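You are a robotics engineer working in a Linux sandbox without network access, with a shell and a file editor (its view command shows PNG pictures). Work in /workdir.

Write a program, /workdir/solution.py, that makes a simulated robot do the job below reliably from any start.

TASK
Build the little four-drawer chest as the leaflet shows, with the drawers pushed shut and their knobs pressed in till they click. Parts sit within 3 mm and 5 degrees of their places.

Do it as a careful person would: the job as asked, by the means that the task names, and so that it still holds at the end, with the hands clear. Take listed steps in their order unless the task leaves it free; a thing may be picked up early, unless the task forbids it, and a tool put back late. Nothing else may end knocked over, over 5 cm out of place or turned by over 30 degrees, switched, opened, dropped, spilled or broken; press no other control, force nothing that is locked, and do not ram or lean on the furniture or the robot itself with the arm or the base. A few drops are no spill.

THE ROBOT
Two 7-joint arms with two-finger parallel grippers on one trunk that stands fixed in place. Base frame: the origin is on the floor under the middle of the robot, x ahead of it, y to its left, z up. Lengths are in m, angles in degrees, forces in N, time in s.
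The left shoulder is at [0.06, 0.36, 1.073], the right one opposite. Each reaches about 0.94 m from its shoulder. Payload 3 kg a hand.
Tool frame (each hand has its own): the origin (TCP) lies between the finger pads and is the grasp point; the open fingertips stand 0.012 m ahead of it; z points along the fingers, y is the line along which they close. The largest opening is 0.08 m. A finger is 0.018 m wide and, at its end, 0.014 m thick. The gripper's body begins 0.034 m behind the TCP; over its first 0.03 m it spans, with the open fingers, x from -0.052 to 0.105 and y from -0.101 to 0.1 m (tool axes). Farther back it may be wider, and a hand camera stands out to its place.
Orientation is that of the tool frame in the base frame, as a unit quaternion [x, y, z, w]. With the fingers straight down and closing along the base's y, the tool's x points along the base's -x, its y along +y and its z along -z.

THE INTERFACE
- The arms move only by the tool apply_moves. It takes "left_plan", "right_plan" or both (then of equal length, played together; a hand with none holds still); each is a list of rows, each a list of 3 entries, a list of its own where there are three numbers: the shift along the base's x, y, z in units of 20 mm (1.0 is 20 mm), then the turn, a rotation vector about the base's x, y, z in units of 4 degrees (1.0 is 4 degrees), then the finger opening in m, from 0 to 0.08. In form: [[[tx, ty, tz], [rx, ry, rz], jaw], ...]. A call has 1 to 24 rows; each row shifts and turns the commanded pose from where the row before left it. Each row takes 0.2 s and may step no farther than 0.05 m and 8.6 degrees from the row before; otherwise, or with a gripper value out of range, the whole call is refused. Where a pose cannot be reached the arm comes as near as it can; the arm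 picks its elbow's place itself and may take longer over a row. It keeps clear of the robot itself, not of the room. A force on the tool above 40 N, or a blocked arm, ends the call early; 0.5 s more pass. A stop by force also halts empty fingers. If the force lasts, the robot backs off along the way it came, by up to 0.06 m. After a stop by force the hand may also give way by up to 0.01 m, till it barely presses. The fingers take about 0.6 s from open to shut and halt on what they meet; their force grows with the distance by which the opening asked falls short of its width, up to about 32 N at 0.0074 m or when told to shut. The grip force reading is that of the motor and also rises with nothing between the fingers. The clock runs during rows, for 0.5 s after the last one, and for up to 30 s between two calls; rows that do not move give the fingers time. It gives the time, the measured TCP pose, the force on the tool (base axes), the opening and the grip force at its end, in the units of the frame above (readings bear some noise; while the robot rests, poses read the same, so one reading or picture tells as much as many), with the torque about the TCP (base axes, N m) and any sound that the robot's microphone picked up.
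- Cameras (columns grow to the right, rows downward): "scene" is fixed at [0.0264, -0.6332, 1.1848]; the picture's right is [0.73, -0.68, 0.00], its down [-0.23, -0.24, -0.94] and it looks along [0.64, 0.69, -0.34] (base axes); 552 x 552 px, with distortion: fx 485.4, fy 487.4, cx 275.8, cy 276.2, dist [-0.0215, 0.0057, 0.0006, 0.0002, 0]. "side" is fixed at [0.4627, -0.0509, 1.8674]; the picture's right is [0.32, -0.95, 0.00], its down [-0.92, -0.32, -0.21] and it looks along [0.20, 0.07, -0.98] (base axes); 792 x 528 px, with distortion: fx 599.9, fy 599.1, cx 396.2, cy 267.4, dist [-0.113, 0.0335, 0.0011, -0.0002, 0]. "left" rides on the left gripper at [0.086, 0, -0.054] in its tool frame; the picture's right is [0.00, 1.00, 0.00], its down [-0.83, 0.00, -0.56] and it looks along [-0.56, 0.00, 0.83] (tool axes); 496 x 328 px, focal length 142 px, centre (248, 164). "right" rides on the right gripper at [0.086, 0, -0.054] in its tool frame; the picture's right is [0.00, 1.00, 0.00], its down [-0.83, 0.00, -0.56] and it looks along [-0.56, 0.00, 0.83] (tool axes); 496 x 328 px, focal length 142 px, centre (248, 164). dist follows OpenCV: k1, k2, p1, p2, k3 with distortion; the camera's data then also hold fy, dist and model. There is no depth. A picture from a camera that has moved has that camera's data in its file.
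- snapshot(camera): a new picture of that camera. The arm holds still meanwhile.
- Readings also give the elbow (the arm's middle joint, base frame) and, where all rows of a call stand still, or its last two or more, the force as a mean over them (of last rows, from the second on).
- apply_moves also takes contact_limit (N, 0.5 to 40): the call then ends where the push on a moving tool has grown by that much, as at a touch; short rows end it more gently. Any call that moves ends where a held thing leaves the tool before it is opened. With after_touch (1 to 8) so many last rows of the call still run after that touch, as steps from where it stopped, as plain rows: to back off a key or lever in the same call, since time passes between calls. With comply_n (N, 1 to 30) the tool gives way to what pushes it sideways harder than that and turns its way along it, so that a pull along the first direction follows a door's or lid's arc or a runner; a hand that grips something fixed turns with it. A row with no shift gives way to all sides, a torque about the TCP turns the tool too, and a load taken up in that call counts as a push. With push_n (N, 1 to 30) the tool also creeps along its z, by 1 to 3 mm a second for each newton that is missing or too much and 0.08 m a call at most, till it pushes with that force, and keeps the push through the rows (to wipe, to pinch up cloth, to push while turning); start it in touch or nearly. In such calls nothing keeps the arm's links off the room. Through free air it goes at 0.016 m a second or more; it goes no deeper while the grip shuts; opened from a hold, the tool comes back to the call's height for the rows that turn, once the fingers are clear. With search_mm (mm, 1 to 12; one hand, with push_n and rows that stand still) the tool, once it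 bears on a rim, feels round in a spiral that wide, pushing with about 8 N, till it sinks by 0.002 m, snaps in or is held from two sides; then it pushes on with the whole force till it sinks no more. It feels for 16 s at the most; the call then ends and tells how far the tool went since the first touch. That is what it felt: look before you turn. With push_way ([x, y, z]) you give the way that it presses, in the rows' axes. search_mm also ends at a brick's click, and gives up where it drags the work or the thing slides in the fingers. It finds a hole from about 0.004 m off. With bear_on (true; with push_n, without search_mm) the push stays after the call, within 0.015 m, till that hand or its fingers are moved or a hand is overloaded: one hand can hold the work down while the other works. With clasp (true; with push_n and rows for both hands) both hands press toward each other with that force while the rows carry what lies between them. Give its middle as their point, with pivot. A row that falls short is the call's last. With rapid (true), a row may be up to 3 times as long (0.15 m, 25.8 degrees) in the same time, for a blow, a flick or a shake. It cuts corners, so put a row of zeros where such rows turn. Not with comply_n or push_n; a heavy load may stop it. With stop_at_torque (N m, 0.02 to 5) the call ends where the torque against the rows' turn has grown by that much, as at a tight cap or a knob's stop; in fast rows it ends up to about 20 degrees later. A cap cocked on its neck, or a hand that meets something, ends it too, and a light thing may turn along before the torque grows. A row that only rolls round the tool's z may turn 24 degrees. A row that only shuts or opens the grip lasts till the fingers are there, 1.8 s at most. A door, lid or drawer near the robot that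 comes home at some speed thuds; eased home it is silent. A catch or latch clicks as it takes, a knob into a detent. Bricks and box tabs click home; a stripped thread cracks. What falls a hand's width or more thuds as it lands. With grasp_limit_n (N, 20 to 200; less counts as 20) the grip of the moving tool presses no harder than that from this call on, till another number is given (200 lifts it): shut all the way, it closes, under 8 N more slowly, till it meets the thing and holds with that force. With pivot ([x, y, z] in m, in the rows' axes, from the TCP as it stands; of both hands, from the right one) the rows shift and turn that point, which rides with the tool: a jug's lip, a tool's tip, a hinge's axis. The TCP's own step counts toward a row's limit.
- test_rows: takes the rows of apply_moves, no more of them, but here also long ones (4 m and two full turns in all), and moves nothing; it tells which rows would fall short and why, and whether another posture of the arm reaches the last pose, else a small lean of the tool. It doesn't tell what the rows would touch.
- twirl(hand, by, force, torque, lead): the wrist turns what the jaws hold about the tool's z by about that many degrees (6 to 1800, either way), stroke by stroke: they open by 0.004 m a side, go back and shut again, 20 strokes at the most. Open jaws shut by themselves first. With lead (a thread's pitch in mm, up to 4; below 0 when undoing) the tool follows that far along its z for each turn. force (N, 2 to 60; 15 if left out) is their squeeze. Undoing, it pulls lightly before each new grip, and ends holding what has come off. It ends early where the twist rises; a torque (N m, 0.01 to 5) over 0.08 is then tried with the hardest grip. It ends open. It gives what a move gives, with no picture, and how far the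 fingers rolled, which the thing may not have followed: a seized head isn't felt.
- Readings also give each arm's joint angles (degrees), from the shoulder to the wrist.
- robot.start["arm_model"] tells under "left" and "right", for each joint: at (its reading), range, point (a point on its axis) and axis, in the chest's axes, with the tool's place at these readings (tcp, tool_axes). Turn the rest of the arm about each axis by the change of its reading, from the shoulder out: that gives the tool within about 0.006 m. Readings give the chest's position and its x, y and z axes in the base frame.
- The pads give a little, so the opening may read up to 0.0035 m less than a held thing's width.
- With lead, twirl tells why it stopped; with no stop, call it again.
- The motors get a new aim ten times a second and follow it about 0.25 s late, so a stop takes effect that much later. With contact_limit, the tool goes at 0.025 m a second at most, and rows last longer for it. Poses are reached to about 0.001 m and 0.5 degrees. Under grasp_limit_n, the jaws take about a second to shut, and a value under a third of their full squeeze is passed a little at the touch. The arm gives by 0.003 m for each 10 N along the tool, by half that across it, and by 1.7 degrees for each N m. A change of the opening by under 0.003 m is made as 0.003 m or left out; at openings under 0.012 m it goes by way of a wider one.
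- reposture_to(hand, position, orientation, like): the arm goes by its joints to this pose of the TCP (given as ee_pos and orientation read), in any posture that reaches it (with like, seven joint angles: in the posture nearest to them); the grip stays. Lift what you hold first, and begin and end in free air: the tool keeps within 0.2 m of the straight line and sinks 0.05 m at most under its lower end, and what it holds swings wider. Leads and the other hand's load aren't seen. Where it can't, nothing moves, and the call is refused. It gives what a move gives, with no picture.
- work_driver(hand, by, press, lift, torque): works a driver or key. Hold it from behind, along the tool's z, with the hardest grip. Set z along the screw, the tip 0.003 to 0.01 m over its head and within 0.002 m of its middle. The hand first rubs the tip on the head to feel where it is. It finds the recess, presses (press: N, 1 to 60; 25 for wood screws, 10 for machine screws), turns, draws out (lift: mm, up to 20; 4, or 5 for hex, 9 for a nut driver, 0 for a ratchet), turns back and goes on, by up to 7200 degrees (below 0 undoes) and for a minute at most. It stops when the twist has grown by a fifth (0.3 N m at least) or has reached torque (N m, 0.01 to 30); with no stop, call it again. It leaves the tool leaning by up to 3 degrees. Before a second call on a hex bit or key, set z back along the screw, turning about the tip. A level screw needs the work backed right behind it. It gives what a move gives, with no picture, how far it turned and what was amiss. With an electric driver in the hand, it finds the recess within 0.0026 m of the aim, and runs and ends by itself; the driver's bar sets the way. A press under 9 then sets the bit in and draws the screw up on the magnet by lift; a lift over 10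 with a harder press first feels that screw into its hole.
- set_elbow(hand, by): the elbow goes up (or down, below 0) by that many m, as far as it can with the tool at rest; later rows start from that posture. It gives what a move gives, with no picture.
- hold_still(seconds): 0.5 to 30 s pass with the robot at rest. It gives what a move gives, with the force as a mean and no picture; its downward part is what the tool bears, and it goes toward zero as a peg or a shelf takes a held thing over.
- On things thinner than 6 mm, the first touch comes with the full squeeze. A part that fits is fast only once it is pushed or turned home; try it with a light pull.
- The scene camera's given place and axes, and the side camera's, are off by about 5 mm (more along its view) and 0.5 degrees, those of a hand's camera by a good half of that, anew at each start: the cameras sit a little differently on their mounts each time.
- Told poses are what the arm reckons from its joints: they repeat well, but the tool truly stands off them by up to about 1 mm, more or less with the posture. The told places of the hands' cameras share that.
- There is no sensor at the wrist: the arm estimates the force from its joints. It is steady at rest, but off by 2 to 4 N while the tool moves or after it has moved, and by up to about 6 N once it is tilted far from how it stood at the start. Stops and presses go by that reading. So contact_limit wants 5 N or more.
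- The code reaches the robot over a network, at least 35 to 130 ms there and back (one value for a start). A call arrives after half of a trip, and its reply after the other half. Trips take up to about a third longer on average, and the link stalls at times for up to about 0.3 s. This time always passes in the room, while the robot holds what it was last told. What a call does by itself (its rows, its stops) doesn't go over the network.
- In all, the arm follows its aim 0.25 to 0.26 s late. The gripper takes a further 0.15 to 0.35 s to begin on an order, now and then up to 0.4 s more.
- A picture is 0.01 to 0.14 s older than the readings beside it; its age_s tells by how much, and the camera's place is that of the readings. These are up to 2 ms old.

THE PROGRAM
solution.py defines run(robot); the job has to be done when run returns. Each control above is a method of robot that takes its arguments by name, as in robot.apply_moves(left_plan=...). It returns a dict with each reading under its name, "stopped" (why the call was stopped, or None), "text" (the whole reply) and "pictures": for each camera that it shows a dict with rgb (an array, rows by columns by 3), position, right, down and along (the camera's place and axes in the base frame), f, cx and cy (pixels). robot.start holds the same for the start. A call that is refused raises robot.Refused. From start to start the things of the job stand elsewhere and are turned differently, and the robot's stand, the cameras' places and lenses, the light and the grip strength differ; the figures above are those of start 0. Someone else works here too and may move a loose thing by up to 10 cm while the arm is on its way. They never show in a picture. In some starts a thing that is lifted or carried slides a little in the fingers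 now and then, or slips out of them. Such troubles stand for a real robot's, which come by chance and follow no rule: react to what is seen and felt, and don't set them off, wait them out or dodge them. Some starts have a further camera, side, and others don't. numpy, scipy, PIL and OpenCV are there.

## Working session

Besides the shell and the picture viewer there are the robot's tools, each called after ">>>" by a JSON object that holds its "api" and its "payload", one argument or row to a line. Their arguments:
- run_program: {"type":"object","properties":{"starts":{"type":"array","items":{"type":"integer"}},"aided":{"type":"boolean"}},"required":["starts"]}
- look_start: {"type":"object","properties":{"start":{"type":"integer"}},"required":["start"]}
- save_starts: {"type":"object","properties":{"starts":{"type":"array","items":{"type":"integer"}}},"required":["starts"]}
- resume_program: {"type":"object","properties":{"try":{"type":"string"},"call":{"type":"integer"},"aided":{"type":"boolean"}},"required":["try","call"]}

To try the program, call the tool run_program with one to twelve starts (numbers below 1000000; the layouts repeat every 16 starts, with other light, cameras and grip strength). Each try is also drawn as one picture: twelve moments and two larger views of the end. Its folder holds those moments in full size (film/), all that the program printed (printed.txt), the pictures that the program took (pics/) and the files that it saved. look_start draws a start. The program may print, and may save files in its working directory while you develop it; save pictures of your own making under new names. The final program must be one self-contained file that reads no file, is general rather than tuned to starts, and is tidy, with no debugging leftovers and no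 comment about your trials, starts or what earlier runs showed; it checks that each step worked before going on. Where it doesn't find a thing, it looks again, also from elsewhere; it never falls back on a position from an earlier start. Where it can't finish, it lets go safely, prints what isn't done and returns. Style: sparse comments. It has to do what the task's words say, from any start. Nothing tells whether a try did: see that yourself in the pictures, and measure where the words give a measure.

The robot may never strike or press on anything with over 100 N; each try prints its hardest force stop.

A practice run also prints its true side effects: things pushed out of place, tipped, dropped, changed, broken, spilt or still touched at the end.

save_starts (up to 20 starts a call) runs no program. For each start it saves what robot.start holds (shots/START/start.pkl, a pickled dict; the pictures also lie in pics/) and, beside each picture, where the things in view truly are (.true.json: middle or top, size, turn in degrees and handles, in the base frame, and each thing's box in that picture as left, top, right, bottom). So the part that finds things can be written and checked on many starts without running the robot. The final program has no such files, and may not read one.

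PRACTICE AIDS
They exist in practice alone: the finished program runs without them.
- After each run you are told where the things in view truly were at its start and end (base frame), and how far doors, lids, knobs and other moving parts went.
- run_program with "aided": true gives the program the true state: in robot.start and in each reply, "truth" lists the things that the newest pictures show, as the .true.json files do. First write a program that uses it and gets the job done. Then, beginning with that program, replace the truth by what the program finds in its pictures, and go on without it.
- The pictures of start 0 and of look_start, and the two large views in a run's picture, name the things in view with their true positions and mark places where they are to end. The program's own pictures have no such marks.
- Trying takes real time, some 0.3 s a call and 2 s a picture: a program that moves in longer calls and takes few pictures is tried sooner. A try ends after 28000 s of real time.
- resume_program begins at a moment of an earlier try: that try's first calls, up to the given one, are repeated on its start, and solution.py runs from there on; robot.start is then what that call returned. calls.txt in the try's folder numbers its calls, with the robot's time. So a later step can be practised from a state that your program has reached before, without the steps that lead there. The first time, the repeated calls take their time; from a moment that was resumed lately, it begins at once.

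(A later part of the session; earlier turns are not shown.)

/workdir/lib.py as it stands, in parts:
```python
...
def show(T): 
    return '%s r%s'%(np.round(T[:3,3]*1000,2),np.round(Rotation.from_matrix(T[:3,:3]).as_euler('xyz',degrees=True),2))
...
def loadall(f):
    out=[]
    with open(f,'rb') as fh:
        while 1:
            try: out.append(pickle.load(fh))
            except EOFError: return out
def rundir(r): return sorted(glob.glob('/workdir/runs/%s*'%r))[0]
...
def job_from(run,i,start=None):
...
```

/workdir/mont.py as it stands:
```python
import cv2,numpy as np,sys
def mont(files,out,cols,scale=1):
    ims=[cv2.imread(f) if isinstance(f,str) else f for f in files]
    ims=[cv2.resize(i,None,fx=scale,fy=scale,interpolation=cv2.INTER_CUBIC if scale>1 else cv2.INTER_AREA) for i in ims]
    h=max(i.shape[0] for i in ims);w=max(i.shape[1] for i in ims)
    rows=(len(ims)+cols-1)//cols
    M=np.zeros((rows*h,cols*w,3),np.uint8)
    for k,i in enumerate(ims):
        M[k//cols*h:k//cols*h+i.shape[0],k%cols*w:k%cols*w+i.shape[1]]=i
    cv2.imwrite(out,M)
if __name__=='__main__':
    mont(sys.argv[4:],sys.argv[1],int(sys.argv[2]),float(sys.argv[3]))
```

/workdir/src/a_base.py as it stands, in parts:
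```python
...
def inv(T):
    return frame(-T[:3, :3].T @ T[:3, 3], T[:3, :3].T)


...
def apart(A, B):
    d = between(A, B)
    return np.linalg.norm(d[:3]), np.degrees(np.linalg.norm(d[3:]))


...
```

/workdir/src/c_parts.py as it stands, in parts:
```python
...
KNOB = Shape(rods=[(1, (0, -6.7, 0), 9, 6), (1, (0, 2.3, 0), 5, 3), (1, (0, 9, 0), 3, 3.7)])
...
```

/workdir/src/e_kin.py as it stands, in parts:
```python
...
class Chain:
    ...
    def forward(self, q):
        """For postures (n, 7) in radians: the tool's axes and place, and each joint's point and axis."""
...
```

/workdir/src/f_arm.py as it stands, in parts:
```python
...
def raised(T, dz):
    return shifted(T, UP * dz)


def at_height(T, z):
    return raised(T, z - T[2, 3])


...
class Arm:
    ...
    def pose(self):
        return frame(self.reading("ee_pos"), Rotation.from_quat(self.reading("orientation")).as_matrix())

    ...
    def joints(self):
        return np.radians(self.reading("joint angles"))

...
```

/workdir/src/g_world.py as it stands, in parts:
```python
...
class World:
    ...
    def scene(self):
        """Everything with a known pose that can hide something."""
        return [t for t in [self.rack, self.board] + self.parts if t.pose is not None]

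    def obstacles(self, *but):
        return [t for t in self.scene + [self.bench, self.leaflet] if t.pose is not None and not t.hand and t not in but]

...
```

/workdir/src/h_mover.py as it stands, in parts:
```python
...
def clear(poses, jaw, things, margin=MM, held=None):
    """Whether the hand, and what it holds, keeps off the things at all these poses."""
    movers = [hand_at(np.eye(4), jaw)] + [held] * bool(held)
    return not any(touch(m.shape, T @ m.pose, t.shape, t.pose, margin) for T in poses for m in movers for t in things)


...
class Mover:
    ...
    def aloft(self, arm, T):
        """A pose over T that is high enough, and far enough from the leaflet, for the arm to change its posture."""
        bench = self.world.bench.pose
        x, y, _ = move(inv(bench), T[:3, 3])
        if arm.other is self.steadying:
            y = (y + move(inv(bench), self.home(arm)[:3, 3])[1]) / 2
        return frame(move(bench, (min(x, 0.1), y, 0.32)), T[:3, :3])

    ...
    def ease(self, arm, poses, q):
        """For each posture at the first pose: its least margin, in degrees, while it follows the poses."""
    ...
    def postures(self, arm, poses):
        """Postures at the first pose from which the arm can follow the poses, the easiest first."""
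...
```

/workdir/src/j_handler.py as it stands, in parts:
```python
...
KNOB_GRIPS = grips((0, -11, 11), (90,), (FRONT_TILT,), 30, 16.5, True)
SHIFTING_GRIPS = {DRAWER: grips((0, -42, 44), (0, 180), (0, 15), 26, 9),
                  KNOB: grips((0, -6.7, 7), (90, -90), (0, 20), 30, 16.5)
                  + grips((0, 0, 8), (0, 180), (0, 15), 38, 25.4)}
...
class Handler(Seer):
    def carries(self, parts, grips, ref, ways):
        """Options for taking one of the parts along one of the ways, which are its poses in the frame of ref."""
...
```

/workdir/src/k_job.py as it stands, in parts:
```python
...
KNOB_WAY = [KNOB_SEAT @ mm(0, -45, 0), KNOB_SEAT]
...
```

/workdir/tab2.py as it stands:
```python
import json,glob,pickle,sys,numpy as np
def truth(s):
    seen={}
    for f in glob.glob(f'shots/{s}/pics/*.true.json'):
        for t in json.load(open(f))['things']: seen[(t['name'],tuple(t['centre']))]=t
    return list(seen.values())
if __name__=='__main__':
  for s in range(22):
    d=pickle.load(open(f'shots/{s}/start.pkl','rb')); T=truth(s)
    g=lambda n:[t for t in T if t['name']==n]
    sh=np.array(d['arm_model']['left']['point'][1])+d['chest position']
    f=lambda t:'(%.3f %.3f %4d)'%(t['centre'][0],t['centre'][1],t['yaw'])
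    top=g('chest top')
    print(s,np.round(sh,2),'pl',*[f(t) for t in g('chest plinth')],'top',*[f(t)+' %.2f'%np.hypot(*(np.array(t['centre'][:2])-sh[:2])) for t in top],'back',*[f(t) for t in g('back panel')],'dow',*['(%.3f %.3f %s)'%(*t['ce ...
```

```bash
cd /workdir && ls runs/027_start12 runs/027_start12/film | head -40; grep -n "job_from" *.py | head; cat mock.py
```

```text
runs/027_start12:
calls.txt
events.pkl
film
film.png
pics
printed.txt
solution.py
trace.txt
troubles.pkl
views.pkl

runs/027_start12/film:
00_0s.png
01_43s.png
02_91s.png
03_133s.png
04_184s.png
05_257s.png
06_401s.png
07_553s.png
08_723s.png
09_849s.png
10_997s.png
11_1127s.png
lib.py:84:def job_from(run,i,start=None):
"""kinematic mock: perfect perception, own IK. python3 mock.py starts..."""
from lib import *
import sys,time
from tab2 import truth
class Refused(Exception): pass
class Fake:
    Refused=Refused
    def __init__(s,n):
        s.start=pickle.load(open(f'shots/{n}/start.pkl','rb')); st=s.start
        chest=frame(st['chest position'],np.array(st['chest axes']).T)
        s.ch={h:Chain(st['arm_model'][h],chest) for h in HANDS}; s.q={h:np.radians(st[h+'_joint angles']) for h in HANDS}
        s.T={h:frame(st[h+'_ee_pos'],Rotation.from_quat(st[h+'_orientation']).as_matrix()) for h in HANDS}; s.w={h:0.08 for h in HANDS}; s.t=0; s.log=[]; s.rep=0
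    def follow(s,h,plan,fine):
        T,q=s.T[h],s.q[h][None]; ok=True
        for r in plan:
            B=nudged(T,np.r_[np.array(r[0])*0.02,np.radians(r[1])*4])
            if fine: assert np.linalg.norm(r[0])<=2.5001 and np.linalg.norm(r[1])<=2.1501,r
            for X in sampled([T,B],0.05,12)[1:]:
                q,re_,_=s.ch[h].solve(X,q,5); ok&=bool(re_[0])
            T=B
        return T,q[0],ok
    def reply(s,text=''):
        d={'stopped':None,'text':text,'time_s':s.t}
        for h in HANDS: d.update({h+'_ee_pos':s.T[h][:3,3],h+'_orientation':Rotation.from_matrix(s.T[h][:3,:3]).as_quat(),h+'_joint angles':np.degrees(s.q[h]),h+'_gripper_width':s.w[h]})
        return d
    def apply_moves(s,**k):
        h='left' if 'left_plan' in k else 'right'; plan=k[h+'_plan']; assert 0<len(plan)<=24
        if 'contact_limit' in k and s.stop: plan=[[list(np.array(r[0])*s.stop),r[1],r[2]] for r in plan]
        s.T[h],s.q[h],ok=s.follow(h,plan,True); s.t+=0.2*len(plan)+0.6
        if not ok: print('   !short',h,show(s.T[h]),np.degrees(s.q[h]).round())
        s.w[h]=max(plan[-1][2],s.width.get(h,0))
        return s.reply('heard: snap' if k.get('push_n',0)>=12 else '')
    width={}; stop=None
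    def test_rows(s,**k):
        h='left' if 'left_plan' in k else 'right'; assert len(k[h+'_plan'])<=24
        return {'text':'' if s.follow(h,k[h+'_plan'],False)[2] else 'fall short'}
    def reposture_to(s,hand,position,orientation,like):
        T=frame(position,Rotation.from_quat(orientation).as_matrix()); q,ok,_=s.ch[hand].solve(T,np.radians([like]),40)
        if not ok[0]: raise Refused()
        s.T[hand],s.q[hand]=T,q[0]; s.t+=4; s.rep+=1
        return s.reply()
def layout(n):
    th=truth_things(truth(n%16)+truth(n%16+16) if n%16<6 else truth(n%16)); W={}
    for t in th:
        if not any(apart(t.pose,o.pose)[0]<0.004 for o in W.get(t.shape,[])): W.setdefault(t.shape,[]).append(t)
    return W
EDGE={3,7,8,9,11,13,15}
class MockJob(Job):
    def find_bench(s):
        w=s.world; L=layout(s.n); Rb=turn('z',-45 if s.n%16==1 else 0)
        w.rack.pose=L[BACK][0].pose@inv(w.panels[3].home)
        ds=L[DRAWER]; M=ds[0].pose; M=min(ds,key=lambda t:(inv(M)@t.pose)[0,3]).pose; w.board.pose=M@inv(w.drawers[0].home)
        y=move(inv(Rb),(w.rack.pose[:3,3]+w.board.pose[:3,3])/2)[1]
        w.bench.pose=Rb@frame((0.595 if s.n%16 in EDGE else 0.545,y,0.74))
        w.leaflet.shape=Shape(np.array([((0.35 if s.n%16 in EDGE else 0.385)+0.3*z,0.6,-0.4,0.4,z,z+0.03) for z in np.arange(0,0.3,0.03)])/MM,step=12)
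    def survey(s):
        s.views_from(SURVEY); w=s.world; L=layout(s.n); w.leaflet.pose=w.bench.pose
        for p in w.parts:
            if p.holder: p.pose=p.holder.pose@p.home
        w.chest.pose=L[PLINTH][0].pose; w.top.pose=L[TOP][0].pose
        ds=[frame(t.pose[:3,3]) for t in L[DOWEL]]
        if len(ds)<2: ds.append(w.rack.pose@mm(112,0,9))
        for d,T in zip(w.dowels,ds): d.pose=T
    def sight(s,*a,**k): return 0
    def sight_held(s,*a): pass
    def choose_station(s):
        t=time.time(); super().choose_station(); X=inv(s.world.bench.pose)@s.station@inv(FACING); s.note('station(%.0f %.0f %.0f) %.1fs'%(X[0,3]*1e3,X[1,3]*1e3,yaw_of(X),time.time()-t))
    def note(s,x): print(x,end=' ',flush=True)
    def grasp(s,arm,part,grip):
        s.note('%s:%s%s'%(arm.hand[0].upper(),part.name[:4],'*'*s.robot.rep)); s.robot.rep=0
        g=arm.grip
        def gg(j):
            s.robot.width={arm.hand:grip.width} if j==0 else {}; arm.grip=g; return g(j)
        arm.grip=gg; super().grasp(arm,part,grip)
    def release(s,arm,away): s.robot.width={}; super().release(arm,away)
    def gap(s,arm,pose):
        g=super().gap(arm,pose); return g*(np.abs(g)>0.0045)
    def strokes(s,path):
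        s.note('stroke(%d)'%len(path)); return super().strokes(path)
    def set_down(s,arm,pose): s.note('down'); super().set_down(arm,pose)
    def steady_chest(s):
        if not s.steadying:
            super().steady_chest(); X=inv(s.world.chest.pose)@s.steadying.pose; s.note('hold(%.0f %.0f t%.0f)'%(X[0,3]*1e3,X[1,3]*1e3,np.degrees(np.arccos(min(1,-X[2,2])))))
    def attempt(s,step,*a): step(*a)
Arm.look=lambda s:None
fit=locate=lambda *a,**k:None
import lib; lib.fit=lib.locate=fit
if __name__=='__main__':
  for n in map(int,sys.argv[1:]):
    t=time.time(); print('==',n,end=' '); f=Fake(n); j=MockJob(f); j.n=n
    try: j.build(); j.withdraw()
    except Trouble as e: print('TROUBLE',e,end=' ')
    print('| sim %.0f real %.0f'%(f.t,time.time()-t))
```

```bash
cd /workdir && sed -n 80,110p lib.py; python3 -c "
import cv2,numpy as np
a=[cv2.imread('runs/027_start12/film/%s.png'%n) for n in ('08_723s','11_1127s')]
print([x.shape for x in a]); cv2.imwrite('/tmp/a.png',np.hstack(a))"; grep -n "leant" runs/*/trace.txt | cut -c1-200; grep -o "the right forearm leant.*" runs/027_start12/trace.txt | head -2; cat runs/027_start12/printed.txt | tail -5
```

```text
    for p,(pose,hand,fitted,seat) in zip(W.parts,e['parts']):
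        if fitted: W.attach(p,seat)
        p.pose,p.hand=pose,hand
    return W
def job_from(run,i,start=None):
    import mock
    e=loadall(rundir(run)+'/troubles.pkl')[i]; n=int(rundir(run).split('start')[-1])%16
    f=mock.Fake(n); f.start.update({k:v for k,v in e['state'].items() if k!='pictures'}); 
    for h in HANDS: f.q[h]=np.radians(f.start[h+'_joint angles']); f.T[h]=frame(f.start[h+'_ee_pos'],Rotation.from_quat(f.start[h+'_orientation']).as_matrix())
    chest=frame(f.start['chest position'],np.array(f.start['chest axes']).T); f.ch={h:Chain(f.start['arm_model'][h],chest) for h in HANDS}
    j=Job(f); setworld(j.world,e); j.station=e['station']
    for a,jaw,E in zip(j.arms,e['jaws'],e['eyes']):
        a.jaw=jaw; a.eye.pose=E; a.held=next((p for p in j.world.parts if p.hand==a.hand),None)
        if e['steadying']==a.hand: j.steadying=a
    return j
[(400, 640, 3), (400, 640, 3)]
runs/024_start0/trace.txt:27:109.1 l apply n22  [ 401.1  348.6 1086.2] r[ 179.4    2.3 -175. ] F[0.4 1.2 0.4] w0.0800 the left forearm leant on something, up to 63 N | hardest press of base, trunk or 
runs/024_start0/trace.txt:29:116.8 l apply n6  [ 372.6  377.3 1089.1] r[ 179.9    0.9 -178.6] F[ 2.7  1.  -2. ] w0.0800 the left forearm leant on something, up to 48 N | hardest press of base, trunk o
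runs/027_start12/trace.txt:547:765.3 r apply n6 {'contact_limit': 6} [ 637.4 -435.3  775.5] r[179.9 -46.8  -0.8] F[-0.4 -0.6 -0.5] w0.0302 the right forearm leant on something, up to 22 N | stopped in
the right forearm leant on something, up to 22 N | stopped in row 6 (right hand): the arm was blocked; the commanded pose is now the measured one @e[20, -65, 115] q[103, -68, -122, 123, -154, 30, -87]
trouble: no way to take a knob
trouble: no way to take a knob
trouble: no way to take a knob
trouble: no way to take a knob
Not finished: no way to take a knob - not fitted: knob
```

View /tmp/a.png

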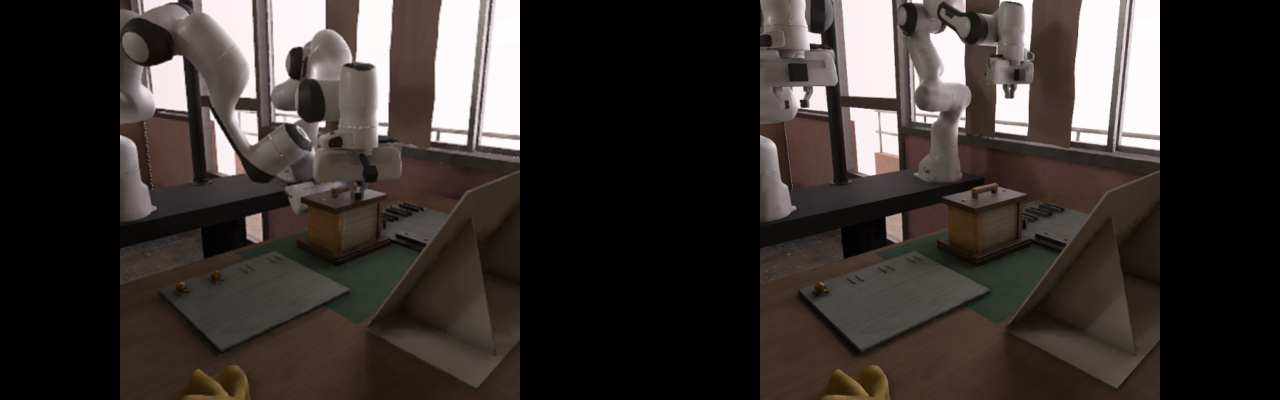

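```bash
cd /workdir && cat > /tmp/t.py <<'E'
import sys; sys.path.insert(0,'/workdir')
from lib import *
j=job_from('027_start12',3)
arm=j.arms[1]
print(show(j.world.bench.pose))
for q in ([103,-68,-122,123,-154,30,-87],[13,-4,-28,130,-130,-12,-61],[3,36,28,122,-124,38,-42],np.degrees(arm.joints)):
    R,p,P,A=arm.chain.forward(np.radians([q])); print(np.round(p,3)); print(np.c_[P[0],A[0]][3:].round(3))
E
python3 /tmp/t.py; grep -n "fit_drawer\|fit_knob" runs/027_start14/trace.txt | head; python3 tv.py 027_start14 0 2000 q | grep -B1 -A0 "#S v[0-9]* \(knob\|small drawer\|drawer\)" | grep -v "^--\|#S" | cut -c1-130 | head -30
```

```text
[544.75 -50.15 740.49] r[ 0.    0.   -0.12]
[[ 0.637 -0.435  0.772]]
[[ 0.198 -0.646  1.151  0.445  0.429  0.786]
 [ 0.488 -0.52   0.918  0.617  0.49  -0.616]
 [ 0.488 -0.52   0.918 -0.684 -0.053 -0.727]
 [ 0.564 -0.434  0.841  0.729 -0.011 -0.685]]
[[ 0.588 -0.398  1.059]]
[[ 0.118 -0.386  1.393  0.258  0.966  0.033]
 [ 0.465 -0.473  1.232  0.782 -0.189 -0.594]
 [ 0.465 -0.473  1.232 -0.6   -0.484 -0.637]
 [ 0.515 -0.397  1.127  0.73  -0.007 -0.683]]
[[ 0.586 -0.068  0.797]]
[[ 0.302 -0.309  1.286 -0.426  0.862  0.276]
 [ 0.478 -0.126  0.986  0.273  0.413 -0.869]
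 [ 0.478 -0.126  0.986 -0.477 -0.726 -0.495]
 [ 0.513 -0.067  0.866  0.729 -0.013 -0.684]]
[[ 0.637 -0.436  0.776]]
[[ 0.196 -0.646  1.152  0.441  0.427  0.789]
 [ 0.488 -0.521  0.921  0.621  0.49  -0.612]
 [ 0.488 -0.521  0.921 -0.684 -0.043 -0.728]
 [ 0.564 -0.434  0.844  0.729 -0.013 -0.684]]
278:# # fit_drawer
311:# # fit_drawer
339:# # fit_drawer
380:# # fit_drawer
469:# # fit_knob
524:# # fit_knob
544:# # fit_knob
569:# # fit_knob
439.1 r n12 [679.6 -243.3 843.7] r[-179.5 -47 -0.6] e[30 -39 130] q[-15 33 24 116 -139 19 -45]
440.9 r n6 [712.8 -243.7 813.2] r[180 -47.3 0.4] e[32 -39 126] q[-14 41 22 108 -140 19 -47]
481.7 r n23 [679.6 -317.1 842.7] r[179.6 -46.7 0.3] e[29 -39 130] q[-14 31 15 114 -155 12 -30]
483.6 r n6 [712.8 -317.2 813.7] r[179.6 -46.8 0.3] e[32 -40 127] q[-12 39 14 106 -154 12 -33]
529.4 r n9 [680.2 -389.6 844.9] r[179.6 -47.1 -0.2] e[27 -49 128] q[-43 37 36 115 -154 14 -49]
531.2 r n6 [713.1 -390.8 813.3] r[179.4 -47 0.5] e[30 -50 125] q[-39 45 33 106 -153 14 -53]
589.6 r n21 [740.3 -170.8 846.9] r[179.9 0.4 -90.2] e[34 -35 123] q[-7 47 27 88 -25 51 -61]
591.5 r n5 [740.5 -170.7 812.7] r[180 0.5 -90.2] e[35 -35 122] q[-6 51 26 87 -26 49 -60]
605.5 r n4 [739.7 -244.9 832] r[-179.7 0 -90] e[34 -39 124] q[-13 46 27 93 -26 48 -65]
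633.0 r n13 [680.8 -244.9 844.3] r[-179.7 -46.9 0.3] e[30 -40 129] q[-18 34 26 115 -139 19 -47]
634.9 r n6 [714.2 -244.9 813] r[-179.8 -46.9 -0.1] e[33 -40 126] q[-16 42 24 107 -139 19 -49]
699.8 r n1 [675.4 -234.7 844] r[-179.9 -46.9 -3] e[29 -36 130] q[-4 31 13 116 -136 18 -40]
701.6 r n6 [708.9 -236.1 812.7] r[-179.9 -46.9 -3] e[32 -36 127] q[-5 39 14 108 -136 18 -43]
766.1 r n12 [586.7 -169.2 822.5] r[-179.9 -47.3 -0.2] e[26 -31 132] q[9 25 10 129 -139 26 -29]
768.1 r n6 [625.9 -170.4 788.5] r[-180 -47.2 0.2] e[30 -31 129] q[8 34 10 120 -141 25 -29]
793.3 r n9 [586.5 -242.7 822.6] r[179.9 -47 -1] e[26 -34 133] q[3 23 9 131 -151 24 -21]
795.1 r n6 [624.9 -243.4 787.3] r[-179.9 -47 -1] e[30 -34 130] q[2 32 8 123 -152 24 -22]
825.6 r n10 [586.7 -315.9 822.7] r[180 -47 -0.5] e[24 -51 130] q[-56 37 54 136 -152 32 -51]
827.6 r n6 [624.7 -316.6 787.4] r[179.8 -47 0.1] e[28 -53 125] q[-50 46 48 128 -154 32 -55]
862.8 r n13 [650 -389.5 818.4] r[180 0 -0.2] e[28 -47 129] q[-37 36 34 116 -32 37 -161]
865.3 r n5 [651.7 -389.2 787.9] r[180 0 -0.2] e[29 -47 127] q[-34 40 31 115 -35 35 -160]
884.0 r n4 [650.6 -244.2 805.1] r[180 0 -0.1] e[31 -41 128] q[-22 39 34 113 -35 38 -146]
916.0 r n12 [586.9 -243.1 822.9] r[-179.7 -46.8 -0.6] e[27 -41 132] q[-28 28 38 134 -146 30 -38]
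918.0 r n6 [623.3 -245 788] r[-179.8 -46.7 -1.8] e[30 -42 128] q[-25 37 34 126 -146 32 -41]
```

```bash
cd /workdir && ls shots/12/pics shots/28/pics 2>/dev/null; python3 - <<'E'
import json,glob
for f in glob.glob('/workdir/shots/12/pics/*scene.json')+glob.glob('/workdir/shots/12/pics/*side.json'): print(open(f).read()[:400])
E
grep -h "hardest press" runs/027_start12/trace.txt | cut -c1-330 | head -3; cat devlib.py | head -50
```

```text
shots/12/pics:
000_left.json
000_left.png
000_left.true.json
000_right.json
000_right.png
000_right.true.json
000_scene.json
000_scene.png
000_scene.true.json
000_side.json
000_side.png
000_side.true.json
{"position": [1.3402, -0.6934, 1.1329], "right": [0.6706, 0.7418, 0.0], "down": [0.2103, -0.1901, -0.959], "along": [-0.7114, 0.6431, -0.2835], "f": 560.4, "cx": 275.8, "cy": 276.2, "fy": 562.7, "dist": [-0.0215, 0.0057, 0.0006, 0.0002, 0], "model": "radial", "age_s": 0.045}
{"position": [0.3271, -0.2354, 1.7837], "right": [0.5792, -0.8152, 0.0], "down": [-0.7453, -0.5296, -0.405], "along": [0.3302, 0.2346, -0.9143], "f": 640.9, "cx": 396.2, "cy": 267.4, "fy": 640.0, "dist": [-0.113, 0.0335, 0.0011, -0.0002, 0], "model": "radial", "age_s": 0.027}

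import pickle
np.set_printoptions(suppress=True,linewidth=200)
def show(T):
    return '%s r%s'%(np.round(T[:3,3]*1000,1),np.round(Rotation.from_matrix(T[:3,:3]).as_euler('xyz',degrees=True),1))
def truth_things(truth):
    out=[]
    for t in [t for t in truth if 'foot_top_z' in t]:
        x,y,z=t['centre']; T=flat(x,y,t['foot_top_z'][0],t['yaw']); n=t['name']
        m={'chest plinth':(PLINTH,mm(0,0,0)),'left side panel':(LEFT_SIDE,mm(-3,0,0)),'right side panel':(RIGHT_SIDE,mm(3,0,0)),'middle panel':(MIDDLE,mm(0,0,0)),'back panel':(BACK,mm(0,0,0)),'dowel':(DOWEL,mm(0,0,0)),'chest top':(TOP,mm(0,0,0)),'small drawer':(DRAWER,mm(0,0,0)),'drawer knob':(KNOB,mm(0,0,10))}
        if n in m: out.append(Thing(n,m[n][0],T@m[n][1]))
    return out
def tr(arm,name):
    return [(t['centre'],t['yaw'],t['tilt']) for t in arm.state['truth'] if t['name']==name]
def say(arm,tag,r=None):
    extra='' if r is None else ' | '.join(l for l in r['text'].split('\n') if not l.startswith(('left_','right_','chest','time_s','left joints','right joints')))
    print(tag,show(arm.pose),'F',arm.force,'M',arm.reading('torque'),'w',arm.width,extra)
_call=Arm.call
def _traced(self,control,**a):
    r=_call(self,control,**a)
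    extra=' | '.join(l for l in r['text'].split('\n') if not l.startswith(('left_','right_','chest','time_s','left joints','right joints','stops so far')))
    opts={k:v for k,v in a.items() if not k.endswith('_plan') and k not in('like','orientation','position')}
    n=len(a.get(self.hand+'_plan',[]))
    with open('trace.txt','a') as f: f.write('%.1f %s %s n%d %s %s F%s w%.4f %s @e%s q%s\n'%(r['time_s'],self.hand[0],control[:5],n,opts or '',show(self.pose),self.force,self.width,extra[:200],np.round(self.reading('elbow')*100).astype(int).tolist(),np.round(np.degrees(self.joints)).astype(int).tolist()))
    return r
Arm.call=_traced
_LOG=[]
_View=View.__init__
def _logged(self,picture,eye,jaw,other_tool=None):
    _View(self,picture,eye,jaw,other_tool)
    d={k:(np.asarray(v,np.uint8) if k=='rgb' else v) for k,v in picture.items()}
    with open('views.pkl','ab') as f: pickle.dump((eye.hand,d,jaw,other_tool,eye.pose),f)
View.__init__=_logged
```

>>> {"api": "look_start", "payload": {
  "start": 12
}}

```text
time_s: 0.0
left_ee_pos: [0.5813, 0.1257, 1.0414]
left_orientation: [0.002, 1.0, 0.0, 0.001]
left_wrist_force: [0.0, 0.0, 0.0]
left_torque: [0.0, 0.0, 0.0]
left_gripper_width: 0.08
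left_grasp_force: 0.1
left_joint angles: [19.7, 5.7, 4.7, 115.9, -0.6, 58.3, 24.4]
left_elbow: [0.1641, 0.3162, 1.3791]
right_ee_pos: [0.4607, -0.3097, 0.9852]
right_orientation: [0.0, 1.0, 0.0, 0.0]
right_wrist_force: [0.0, 0.0, 0.0]
right_torque: [0.0, 0.0, 0.0]
right_gripper_width: 0.08
right_grasp_force: 0.1
right_joint angles: [2.7, -17.9, 4.5, 151.7, 1.9, 46.1, 5.7]
right_elbow: [0.041, -0.3538, 1.399]
chest position: [-0.0001, -0.0001, 1.0731]
chest axes: [[1.0, 0.0, 0.0], [0.0, 1.0, 0.0], [0.0, 0.0, 1.0]]
pictures: runs/029_start12/pics/000_scene.png, runs/029_start12/pics/000_right.png, runs/029_start12/pics/000_left.png, runs/029_start12/pics/000_side.png
```

View /workdir/runs/029_start12/pics/000_side.png

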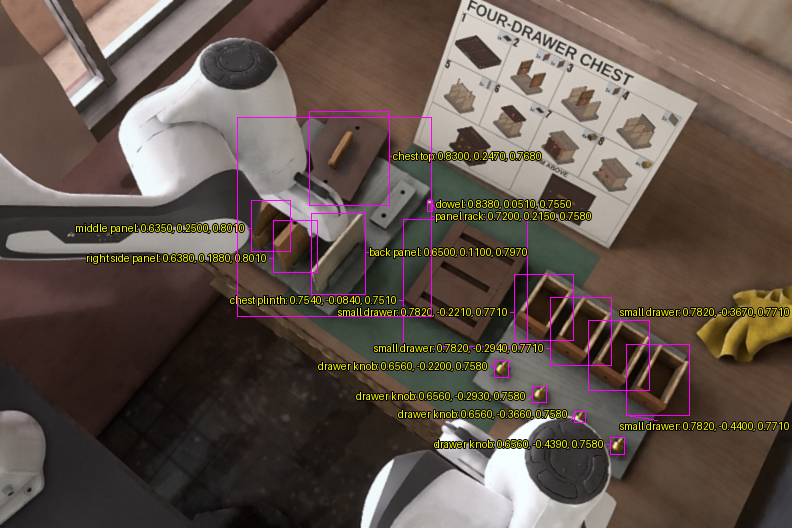

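```bash
cd /workdir && cat > /tmp/t.py <<'E'
import sys; sys.path.insert(0,'/workdir')
from lib import *
import lib
E=loadall(rundir('027_start12')+'/troubles.pkl')
for i,e in enumerate(E): print(i,e['msg'],e['steadying'])
for i in (2,5,6):
    j=job_from('027_start12',i); W=j.world; arm=j.arms[1]
    print('==',i,[show(k.pose) for k in W.knobs if not k.fitted], np.degrees(arm.joints).round())
    loose=[k for k in W.knobs if not k.fitted]; d=W.drawers[4-len(loose)]
    j.steadying=j.arms[0]
    for a,poses,(p,g,w) in j.carries(loose,KNOB_GRIPS,d,[KNOB_WAY]):
        top=max(a.pose[2,3],W.level+0.18); way=[a.pose,at_height(a.pose,top),at_height(poses[0],top)]+poses
        high=j.aloft(a,poses[0]); 
        print(a.hand,np.round(p.pose[:3,3],3),j.ease(a,way,a.joints[None]),[np.degrees(q).round() for q in j.postures(a,[high,at_height(poses[0],W.level+0.22)]+poses)])
    j.steadying=None
    parts=W.knobs; homes=[parts[i].holder.pose@parts[i].home for i in (1,2,0,3)]
    emptied=[T for T in homes if all(apart(T,part.pose)[0]>0.05 for part in loose)]
    for T in emptied:
        way=[inv(W.bench.pose)@raised(T,0.015),inv(W.bench.pose)@T]
        print('reloc',[ (a.hand,SHIFTING_GRIPS[KNOB].index(g) if 0 else '') for a,poses,(p,g,w) in j.carries(loose,SHIFTING_GRIPS[KNOB],W.bench,[way])])
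E
python3 /tmp/t.py
```

```text
0 the middle panel slipped out of the fingers None
1 the top slipped out of the fingers None
2 no way to take a knob None
3 the fingers met something on their way to the knob left
4 the knob was not found None
5 no way to take a knob None
6 no way to take a knob None
7 no way to take a knob None
8 no way to take a knob None
9 no way to take a knob None
10 no way to take a knob None
11 no way to take a knob None
== 2 ['[ 656.31 -219.4   758.49] r[ -0.    0.  -90.7]', '[ 656.39 -292.19  758.49] r[ -0.     0.   -90.69]', '[ 656.26 -363.73  758.49] r[ -0.     0.   -90.45]', '[ 655.73 -436.36  758.49] r[ -0.     0.   -90.68]'] [   1.   29.   31.  126. -119.   36.  -46.]
right [ 0.656 -0.219  0.758] [17.81349094] [array([ -7.,  -9.,   5., 142., -86.,  -2., -95.]), array([ -69.,  -17.,   63.,  135., -104.,  -16.,  -68.]), array([ 24., -10., -25., 142., -89.,   3., -94.])]
right [ 0.656 -0.292  0.758] [6.83320891] [array([-14.,  -9.,   6., 142., -88.,  -6., -97.]), array([ -58.,   -7.,   55.,  126., -150.,  -12.,  -27.]), array([ -57.,  -10.,   48.,  134., -116.,  -12.,  -64.])]
right [ 0.656 -0.364  0.758] [0.] []
right [ 0.656 -0.436  0.758] [0.] [array([  11.,   -4.,  -26.,  130., -133.,  -12.,  -57.])]
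== 5 ['[658.26 185.1  749.49] r[-0.   0.  82.6]'] [   3.   36.   28.  122. -124.   38.  -42.]
reloc []
reloc []
reloc []
reloc []
== 6 ['[658.26 185.1  749.49] r[-0.   0.  82.6]'] [-14. -38.  12. 150.   8.  67.  -7.]
reloc []
reloc []
reloc []
reloc []
```

```bash
cd /workdir && cat > /tmp/t.py <<'E'
import sys; sys.path.insert(0,'/workdir')
from lib import *
for run,i in (('027_start12',2),):
    j=job_from(run,i); W=j.world; arm=j.arms[1]
    loose=[k for k in W.knobs if not k.fitted]; d=W.drawers[4-len(loose)]
    j.steadying=L=j.arms[0]; L.state['left_ee_pos']=np.array(L.state['left_ee_pos'])-[0,0,0.0235]; L.jaw=0
    print(show(inv(W.chest.pose)@L.pose))
    print(len(list(j.carries(loose,KNOB_GRIPS,d,[KNOB_WAY]))))
    g=KNOB_GRIPS[0]
    for X in KNOB_WAY:
        T=d.pose@X@g.pose
        print([t.name for t in j.obstacles(arm) if not clear([T],g.jaw,[t])], [t.name for t in j.obstacles(arm) if not clear([T],g.jaw,[t],0.002)])
    print([show(inv(W.chest.pose)@x.pose) for x in W.drawers])
E
python3 /tmp/t.py; sed -n 438,448p runs/027_start12/trace.txt | cut -c1-200; grep -n "TROUBLE" runs/027_start{2,5,7,9,14}/trace.txt | cut -c10-120
```

```text
[ -0.56  42.05 144.92] r[179.64   0.02  59.83]
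4
[] []
[] ['plinth', 'drawer']
['[33.65 -3.5  73.  ] r[0. 0. 0.]', '[-33.65  -3.5   22.  ] r[0. 0. 0.]', '[33.65 -3.5  22.  ] r[0. 0. 0.]', '[-33.65  -3.5   73.  ] r[0. 0. 0.]']
630.6 r apply n1  [598.7 -68.3 855.7] r[-180.   -46.9   -0.6] F[-1.3  0.6 -1.5] w0.0585  @e[30, -36, 130] q[-15, 35, 46, 124, -119, 41, -55]
631.4 r apply n1  [598.6 -68.2 855.7] r[-180.   -46.8   -0.6] F[-1.3  0.6 -1.5] w0.0585  @e[30, -36, 130] q[-15, 35, 46, 124, -119, 41, -55]
632.7 r apply n4  [564.1 -68.2 856.1] r[-180.   -46.9   -0.6] F[-1.1 -1.4 -1.5] w0.0585  @e[28, -36, 131] q[-15, 31, 48, 130, -120, 42, -51]
634.2 r apply n1  [564.2 -68.5 855.2] r[179.7 -46.7  -0.3] F[-2.2 -1.4 -1.1] w0.0000  @e[28, -36, 131] q[-15, 32, 48, 130, -119, 42, -52]
635.0 r apply n1  [565.9 -68.1 839. ] r[179.7 -46.7  -0.3] F[ 0.4  0.5 -0.4] w0.0000  @e[29, -36, 130] q[-14, 34, 46, 128, -121, 44, -50]
637.9 r apply n12 {'contact_limit': 7} [622.8 -68.8 839.3] r[179.7 -46.7  -0.3] F[-5.4  0.6 -1.6] w0.0000  @e[31, -36, 128] q[-14, 40, 44, 119, -121, 41, -57]
639.4 r apply n4  [574.3 -68.4 839.3] r[179.8 -46.8  -1. ] F[ 0.3  0.  -1. ] w0.0000  @e[30, -36, 130] q[-15, 35, 47, 127, -121, 44, -51]
# sight v95 plinth m0.77 [686.3 -36.  740.3] r[  0.    0.  -90.7] TRUE[-0.3  1.  -0.3]
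# # fit_knob
641.2 r set_e n0 {'hand': 'right', 'by': 0.25} [574.5 -68.1 839.5] r[179.9 -46.8  -1. ] F[-1.6  0.  -2.5] w0.0000 right hand out of reach, approached as far as the arm can: row 1 @e[28, -32, 132] q[1,
642.8 l apply n5  [728.4 -35.9 908.7] r[179.6   0.  -30.9] F[ 0.4 -0.7 -1.4] w0.0000  @e[32, 21, 119] q[29, 54, 4, 60, -3, 66, -179]
start2/trace.txt:233:# TROUBLE the top is not where it was
start5/trace.txt:134:# TROUBLE the middle panel slipped out of the fingers
start5/trace.txt:146:# TROUBLE the middle panel slipped out of the fingers
start5/trace.txt:184:# TROUBLE the back panel slipped out of the fingers
start5/trace.txt:319:# TROUBLE the top slipped out of the fingers
start7/trace.txt:351:# TROUBLE the drawer is not where it was
start7/trace.txt:409:# TROUBLE the fingers met something on their way to the drawer
start7/trace.txt:431:# TROUBLE the fingers met something on their way to the drawer
start7/trace.txt:485:# TROUBLE the drawer is not where it was
start9/trace.txt:436:# TROUBLE no way to take a knob
start14/trace.txt:253:# TROUBLE the top slipped out of the fingers
start14/trace.txt:425:# TROUBLE the drawer slipped out of the fingers
start14/trace.txt:471:# TROUBLE no way to take a knob
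```

```bash
cd /workdir && sed -n '345,362p;398,432p;478,492p' runs/027_start7/trace.txt | sed 's/ @e.*//; s/  */ /g; s/stopped in row.*/STOP/' | cut -c1-150; echo; sed -n '228,246p' runs/027_start2/trace.txt | sed 's/ @e.*//; s/  */ /g; s/stopped in row.*/STOP/' | cut -c1-150
```

```text
486.1 r apply n4 [619.9 38.8 787. ] r[179.8 -47. -0. ] F[-0.6 -0.4 -1. ] w0.0000 
# sight v81 plinth m0.66 [733. 71.5 738.9] r[ -0. -0. -90.5] TRUE[1. 0.5 1.1]
# # fit_drawer
490.9 r apply n17 [ 729.1 -339.5 845.1] r[-179.5 -47. -0.4] F[-0.4 1.7 -1.3] w0.0591 
# sight v82 drawer m0.92 [ 830.6 -338.8 748.9] r[ -0. -0. -89.9] TRUE[ 1.4 -0.2 0.4]
492.7 r apply n6 [ 760.7 -338.3 814.6] r[-180. -47. 0.2] F[-0.9 -0.1 -1. ] w0.0591 
# TROUBLE the drawer is not where it was
# sight v83 drawer m0.27 [ 830.6 -338.8 748.9] r[ -0. -0. -89.9] TRUE[ 1.4 88.8 0.4]
494.4 l apply n5 [774.6 72.2 907.2] r[179.9 -0.3 -30.1] F[-0.8 0.3 -1.1] w0.0000 
# test l n3 left hand would fall short: row 2, 3 (row 2: joint 7 at its end (1 is at the shoulder); short by 0.282 m and 9
# test l n4 left hand would fall short: row 3, 4 (row 3: joint 2, 7 at its end (1 is at the shoulder); short by 0.232 m an
# test l n4 left hand would fall short: row 2, 3, 4 (row 2: joint 7 at its end (1 is at the shoulder); short by 0.149 m an
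# test l n4 left hand would fall short: row 2, 3, 4 (row 2: joint 7 at its end (1 is at the shoulder); short by 0.136 m an
# test l n3 left hand would fall short: row 2, 3 (row 2: joint 7 at its end (1 is at the shoulder); short by 0.282 m and 9
# test l n4 left hand would fall short: row 3, 4 (row 3: joint 2, 7 at its end (1 is at the shoulder); short by 0.232 m an
# noroute l [ 410.1 361.5 1090.2] r[-180. 0. -179.8]
497.8 l apply n12 [ 694.4 71.9 1059.9] r[179.9 -0.3 -30.1] F[-1.6 0.4 -0.7] w0.0000 
502.6 l repos n0 {'hand': 'left'} [ 409.8 361.4 1090. ] r[ 179.9 0. -179.7] F[-2.2 0.2 0.5] w0.0000 
582.8 l apply n6 [774.1 72.1 934.4] r[179.9 0.3 29.5] F[-1.7 -1.5 -1.1] w0.0000 
# sight v92 plinth m0.62 [733. 71.2 739.7] r[ -0. -0. -89.9] TRUE[1. 0.8 0.3]
585.0 l apply n6 [774.7 71.3 891.8] r[-180. -0.4 29.5] F[-0.8 -1.1 -0.8] w0.0000 
586.4 l apply n3 {'contact_limit': 6} [774.8 71. 884. ] r[-180. -0.4 29.5] F[-1.1 0.6 0.1] w0.0000 STOP
587.8 l apply n4 {'push_n': 26, 'push_way': [-0.0, -0.0, -1.0], 'bear_on': True} [775. 70.3 884.2] r[179.7 -0.4 29.5] F[-7.3 3.1 25.1] w0.0000 
593.3 r apply n24 [ 716.8 -211.8 1091.9] r[-176.5 -47. -8.4] F[-0.9 -0.6 -1.7] w0.0588 
596.2 r apply n12 [ 729.6 -206.2 845.1] r[-180. -47.2 0.5] F[ 0.7 0.4 -1. ] w0.0588 
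# sight v93 drawer m0.89 [ 831.6 -206.3 748.6] r[ -0. -0. -89.4] TRUE[ 0.4 -0.7 0.6]
598.1 r apply n6 [ 762.6 -207.1 813.6] r[-180. -47.2 0.5] F[ 0.7 0.7 -1.5] w0.0588 
# sight v94 drawer m0.94 [ 831.2 -206.2 748.2] r[ -0. -0. -89.8] TRUE[ 0.8 -0.8 1. ]
600.1 r apply n8 {'contact_limit': 6} [ 779.1 -206.3 798.1] r[-180. -47.2 0.5] F[ 0.1 -1. -1.3] w0.0588 STOP
# TROUBLE the fingers met something on their way to the drawer
601.6 l apply n5 [774.5 70.7 906.5] r[179.9 -0.2 29.9] F[-0.7 0.9 -0.6] w0.0000 
607.1 l apply n24 [ 483.9 303.2 1090.5] r[179.9 0.6 149.8] F[-0.4 -0.2 -0.6] w0.0000 
608.8 l apply n6 [ 410.9 361.4 1090.7] r[-179.9 -0. -179.9] F[-1.4 0.4 -1.2] w0.0000 
612.2 r apply n14 [ 695.9 -206.4 1059.3] r[-180. -47.2 0.5] F[ 0.6 0.1 -1.7] w0.0588 
617.2 r repos n0 {'hand': 'right'} [ 695.2 -206.3 1060.1] r[180. 10.2 120.1] F[ 0.8 -1.3 -1.5] w0.0588 
620.5 r apply n13 [ 815.3 -206.8 900.2] r[-179.8 10. 120.3] F[1.1 0.4 0.1] w0.0798 
623.7 r apply n12 [ 815.8 -206.5 900. ] r[179.9 9.8 180. ] F[ 0.2 -0.5 -0.4] w0.0798 
626.9 r apply n12 [ 816. -206.8 900.7] r[-179.9 9.6 -119.6] F[ 0.1 0.5 -0.9] w0.0798 
632.4 r apply n21 [ 410.2 -358.7 1090.7] r[-179.9 -0.1 -179.8] F[ 1.4 0.3 -1.7] w0.0798 
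637.9 l apply n24 [ 774.1 70.8 1077.1] r[-179.9 -0. 30. ] F[-0.2 0.8 -1.4] w0.0000 
639.7 l apply n6 [774.6 71.1 933.9] r[-179.9 -0. 30. ] F[-0.7 0.2 -2.4] w0.0000 
# sight v98 plinth m0.67 [733.7 70.9 739.8] r[ -0. -0. -90.2] TRUE[0.3 0.1 0.2]
642.0 l apply n6 [774.7 70.7 891.9] r[-179.9 -0. 30. ] F[-0.2 0.4 0. ] w0.0000 
643.4 l apply n3 {'contact_limit': 6} [774.9 70.3 884.1] r[-179.9 -0. 30. ] F[-0.6 0.2 -0.4] w0.0000 STOP
644.7 l apply n4 {'push_n': 26, 'push_way': [-0.0, -0.0, -1.0], 'bear_on': True} [776.2 70.1 884.2] r[179.9 -0.1 30. ] F[-7.2 2.3 24.6] w0.0000 
651.0 r apply n24 [ 717.3 -213.3 1091. ] r[-175.6 -46.9 -9.3] F[-0.4 0. -1.3] w0.0588 
653.9 r apply n12 [ 730.4 -207.4 845.4] r[179.6 -47.2 0.5] F[ 0.2 0.2 -0.3] w0.0588 
# sight v99 drawer m0.85 [ 831.2 -206.2 748.9] r[ -0. -0. -89.6] TRUE[ 0.8 -0.8 0.3]
655.7 r apply n6 [ 762.2 -206.9 814.1] r[-179.8 -46.9 0.2] F[-1. 0.4 -1. ] w0.0588 
# sight v100 drawer m0.89 [ 831.3 -206.4 748.7] r[ -0. -0. -90.] TRUE[ 0.7 -0.6 0.6]
658.1 r apply n8 {'contact_limit': 6} [ 782.1 -205.8 795.7] r[-179.9 -46.9 0.1] F[ 0.6 0.1 -1.9] w0.0588 STOP
# TROUBLE the fingers met something on their way to the drawer
659.6 l apply n5 [775. 70.6 905.9] r[180. 0. 30.3] F[-0.1 -0.5 -2.8] w0.0000 
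751.2 r apply n4 [625.9 105.3 839.1] r[-179.9 -47.4 -0.6] F[ 1.2 1.2 -0.5] w0.0000 
# sight v110 plinth m0.71 [736.5 69.8 739.7] r[ -0. -0. -90.6] TRUE[1.5 0.2 0.3]
# # fit_drawer
753.4 l apply n5 [775.7 70.7 905.2] r[179.9 -0.1 29.5] F[-0.7 0.4 -2.2] w0.0000 
759.0 l apply n24 [ 484.6 302.4 1089.9] r[179.9 0.2 150.3] F[ 0.2 -0.4 -0.7] w0.0000 
760.8 l apply n6 [ 410.4 360.9 1089.8] r[-179.9 0.2 -179.5] F[-1.7 -0.1 -1.1] w0.0000 
765.7 r apply n21 [ 788.9 -120. 848.1] r[180. 0.3 -90.2] F[ 0.6 0.6 -1.5] w0.0260 
# TROUBLE the drawer is not where it was
# sight v111 drawer m0.20 [ 831.5 -119.5 749.2] r[ -0. 0. -90.1] TRUE[-125.5 -0.5 -13. ]
771.5 r apply n24 [ 814.6 -119.5 899.4] r[-179.6 10.2 127.2] F[-0.5 -0.2 -2.4] w0.0800 
772.6 r apply n3 [ 815.9 -120. 899.9] r[179.9 10.1 120.1] F[-0.4 0.8 -1.2] w0.0800 
776.5 r apply n12 [ 814.8 -120. 899.8] r[-180. 10.1 -179.9] F[ 0.4 0.2 -0.6] w0.0800 
779.7 r apply n12 [ 814.6 -120.8 899.9] r[-179.8 10.2 -120. ] F[ 0.3 0.4 -0.5] w0.0800 
785.6 r apply n22 [ 409.1 -358.3 1089.5] r[179.8 0.3 180. ] F[ 1.4 -0.3 -0.8] w0.0800 
786.6 l apply n2 [ 411.1 361. 1060.3] r[-179.9 0.2 -179.5] F[-1.2 -0.6 -0.4] w0.0000 

# sight v58 plinth m0.84 [678.2 64.5 739.8] r[ 0. 0. -90.4] TRUE[-0.2 0.5 0.2]
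# # fit_top
357.5 r apply n21 [ 409.5 -361.2 1090. ] r[ 179.9 -0.3 -179.9] F[-1. 0.4 -0.5] w0.0000 
363.2 l apply n24 [815.1 330.3 872.6] r[-179.9 0.2 74.2] F[-0.5 0.6 -0.5] w0.0401 
364.4 l apply n3 [814.4 330.3 836.5] r[-179.9 0.2 74.2] F[0.7 1.6 1.2] w0.0401 
# TROUBLE the top is not where it was
# sight v59 top m0.27 [814.7 330.9 748.7] r[ -0. -0. -105.7] TRUE[-27.7 36.1 0.3]
368.2 l apply n14 [766.4 330.5 899.6] r[-179.9 10.1 119.8] F[0.7 1. 1. ] w0.0799 
371.5 l apply n12 [765.8 331. 900. ] r[180. 10.2 179.9] F[ 1.4 1.6 -0.3] w0.0799 
375.0 l apply n13 [765.7 331.1 899.6] r[ 180. 10.1 -120.1] F[ 1.5 2.4 -0.2] w0.0799 
379.0 l apply n12 [787.2 367. 836.4] r[-179.9 0.1 -103.1] F[ 1.8 -0.1 -0.1] w0.0401 
# sight v63 top m0.83 [787. 366.5 748.5] r[ 0. -0. 76.8] TRUE[-0. 0.5 0.5]
380.9 l apply n5 [787.7 366.6 808.3] r[-179.9 0.1 -103.1] F[0.1 1. 1.7] w0.0401 
# sight v64 top m0.71 [787. 366.4 748.7] r[ 0. -0. 76.9] TRUE[-0. 0.6 0.3]
382.9 l apply n6 {'contact_limit': 6} [787.3 365.7 781.1] r[-179.9 0.1 -103.1] F[0.2 1.2 0.3] w0.0401 
384.1 l apply n1 [787.3 365.8 781.2] r[ 180. 0.2 -103.1] F[ 0.4 -0.2 2.1] w0.0139 
385.1 l apply n2 [787.3 365.8 781.2] r[-179.9 0.1 -103. ] F[0.2 1. 3.2] w0.0139 
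386.6 l apply n5 [786.7 366. 793.2] r[ 180. 0.2 -103.1] F[-0.4 1.1 -3.3] w0.0139 
392.1 l apply n24 [708.9 147.2 924.3] r[-180. 0.3 136. ] F[ 1.1 1.8 -1.9] w0.0139 
```

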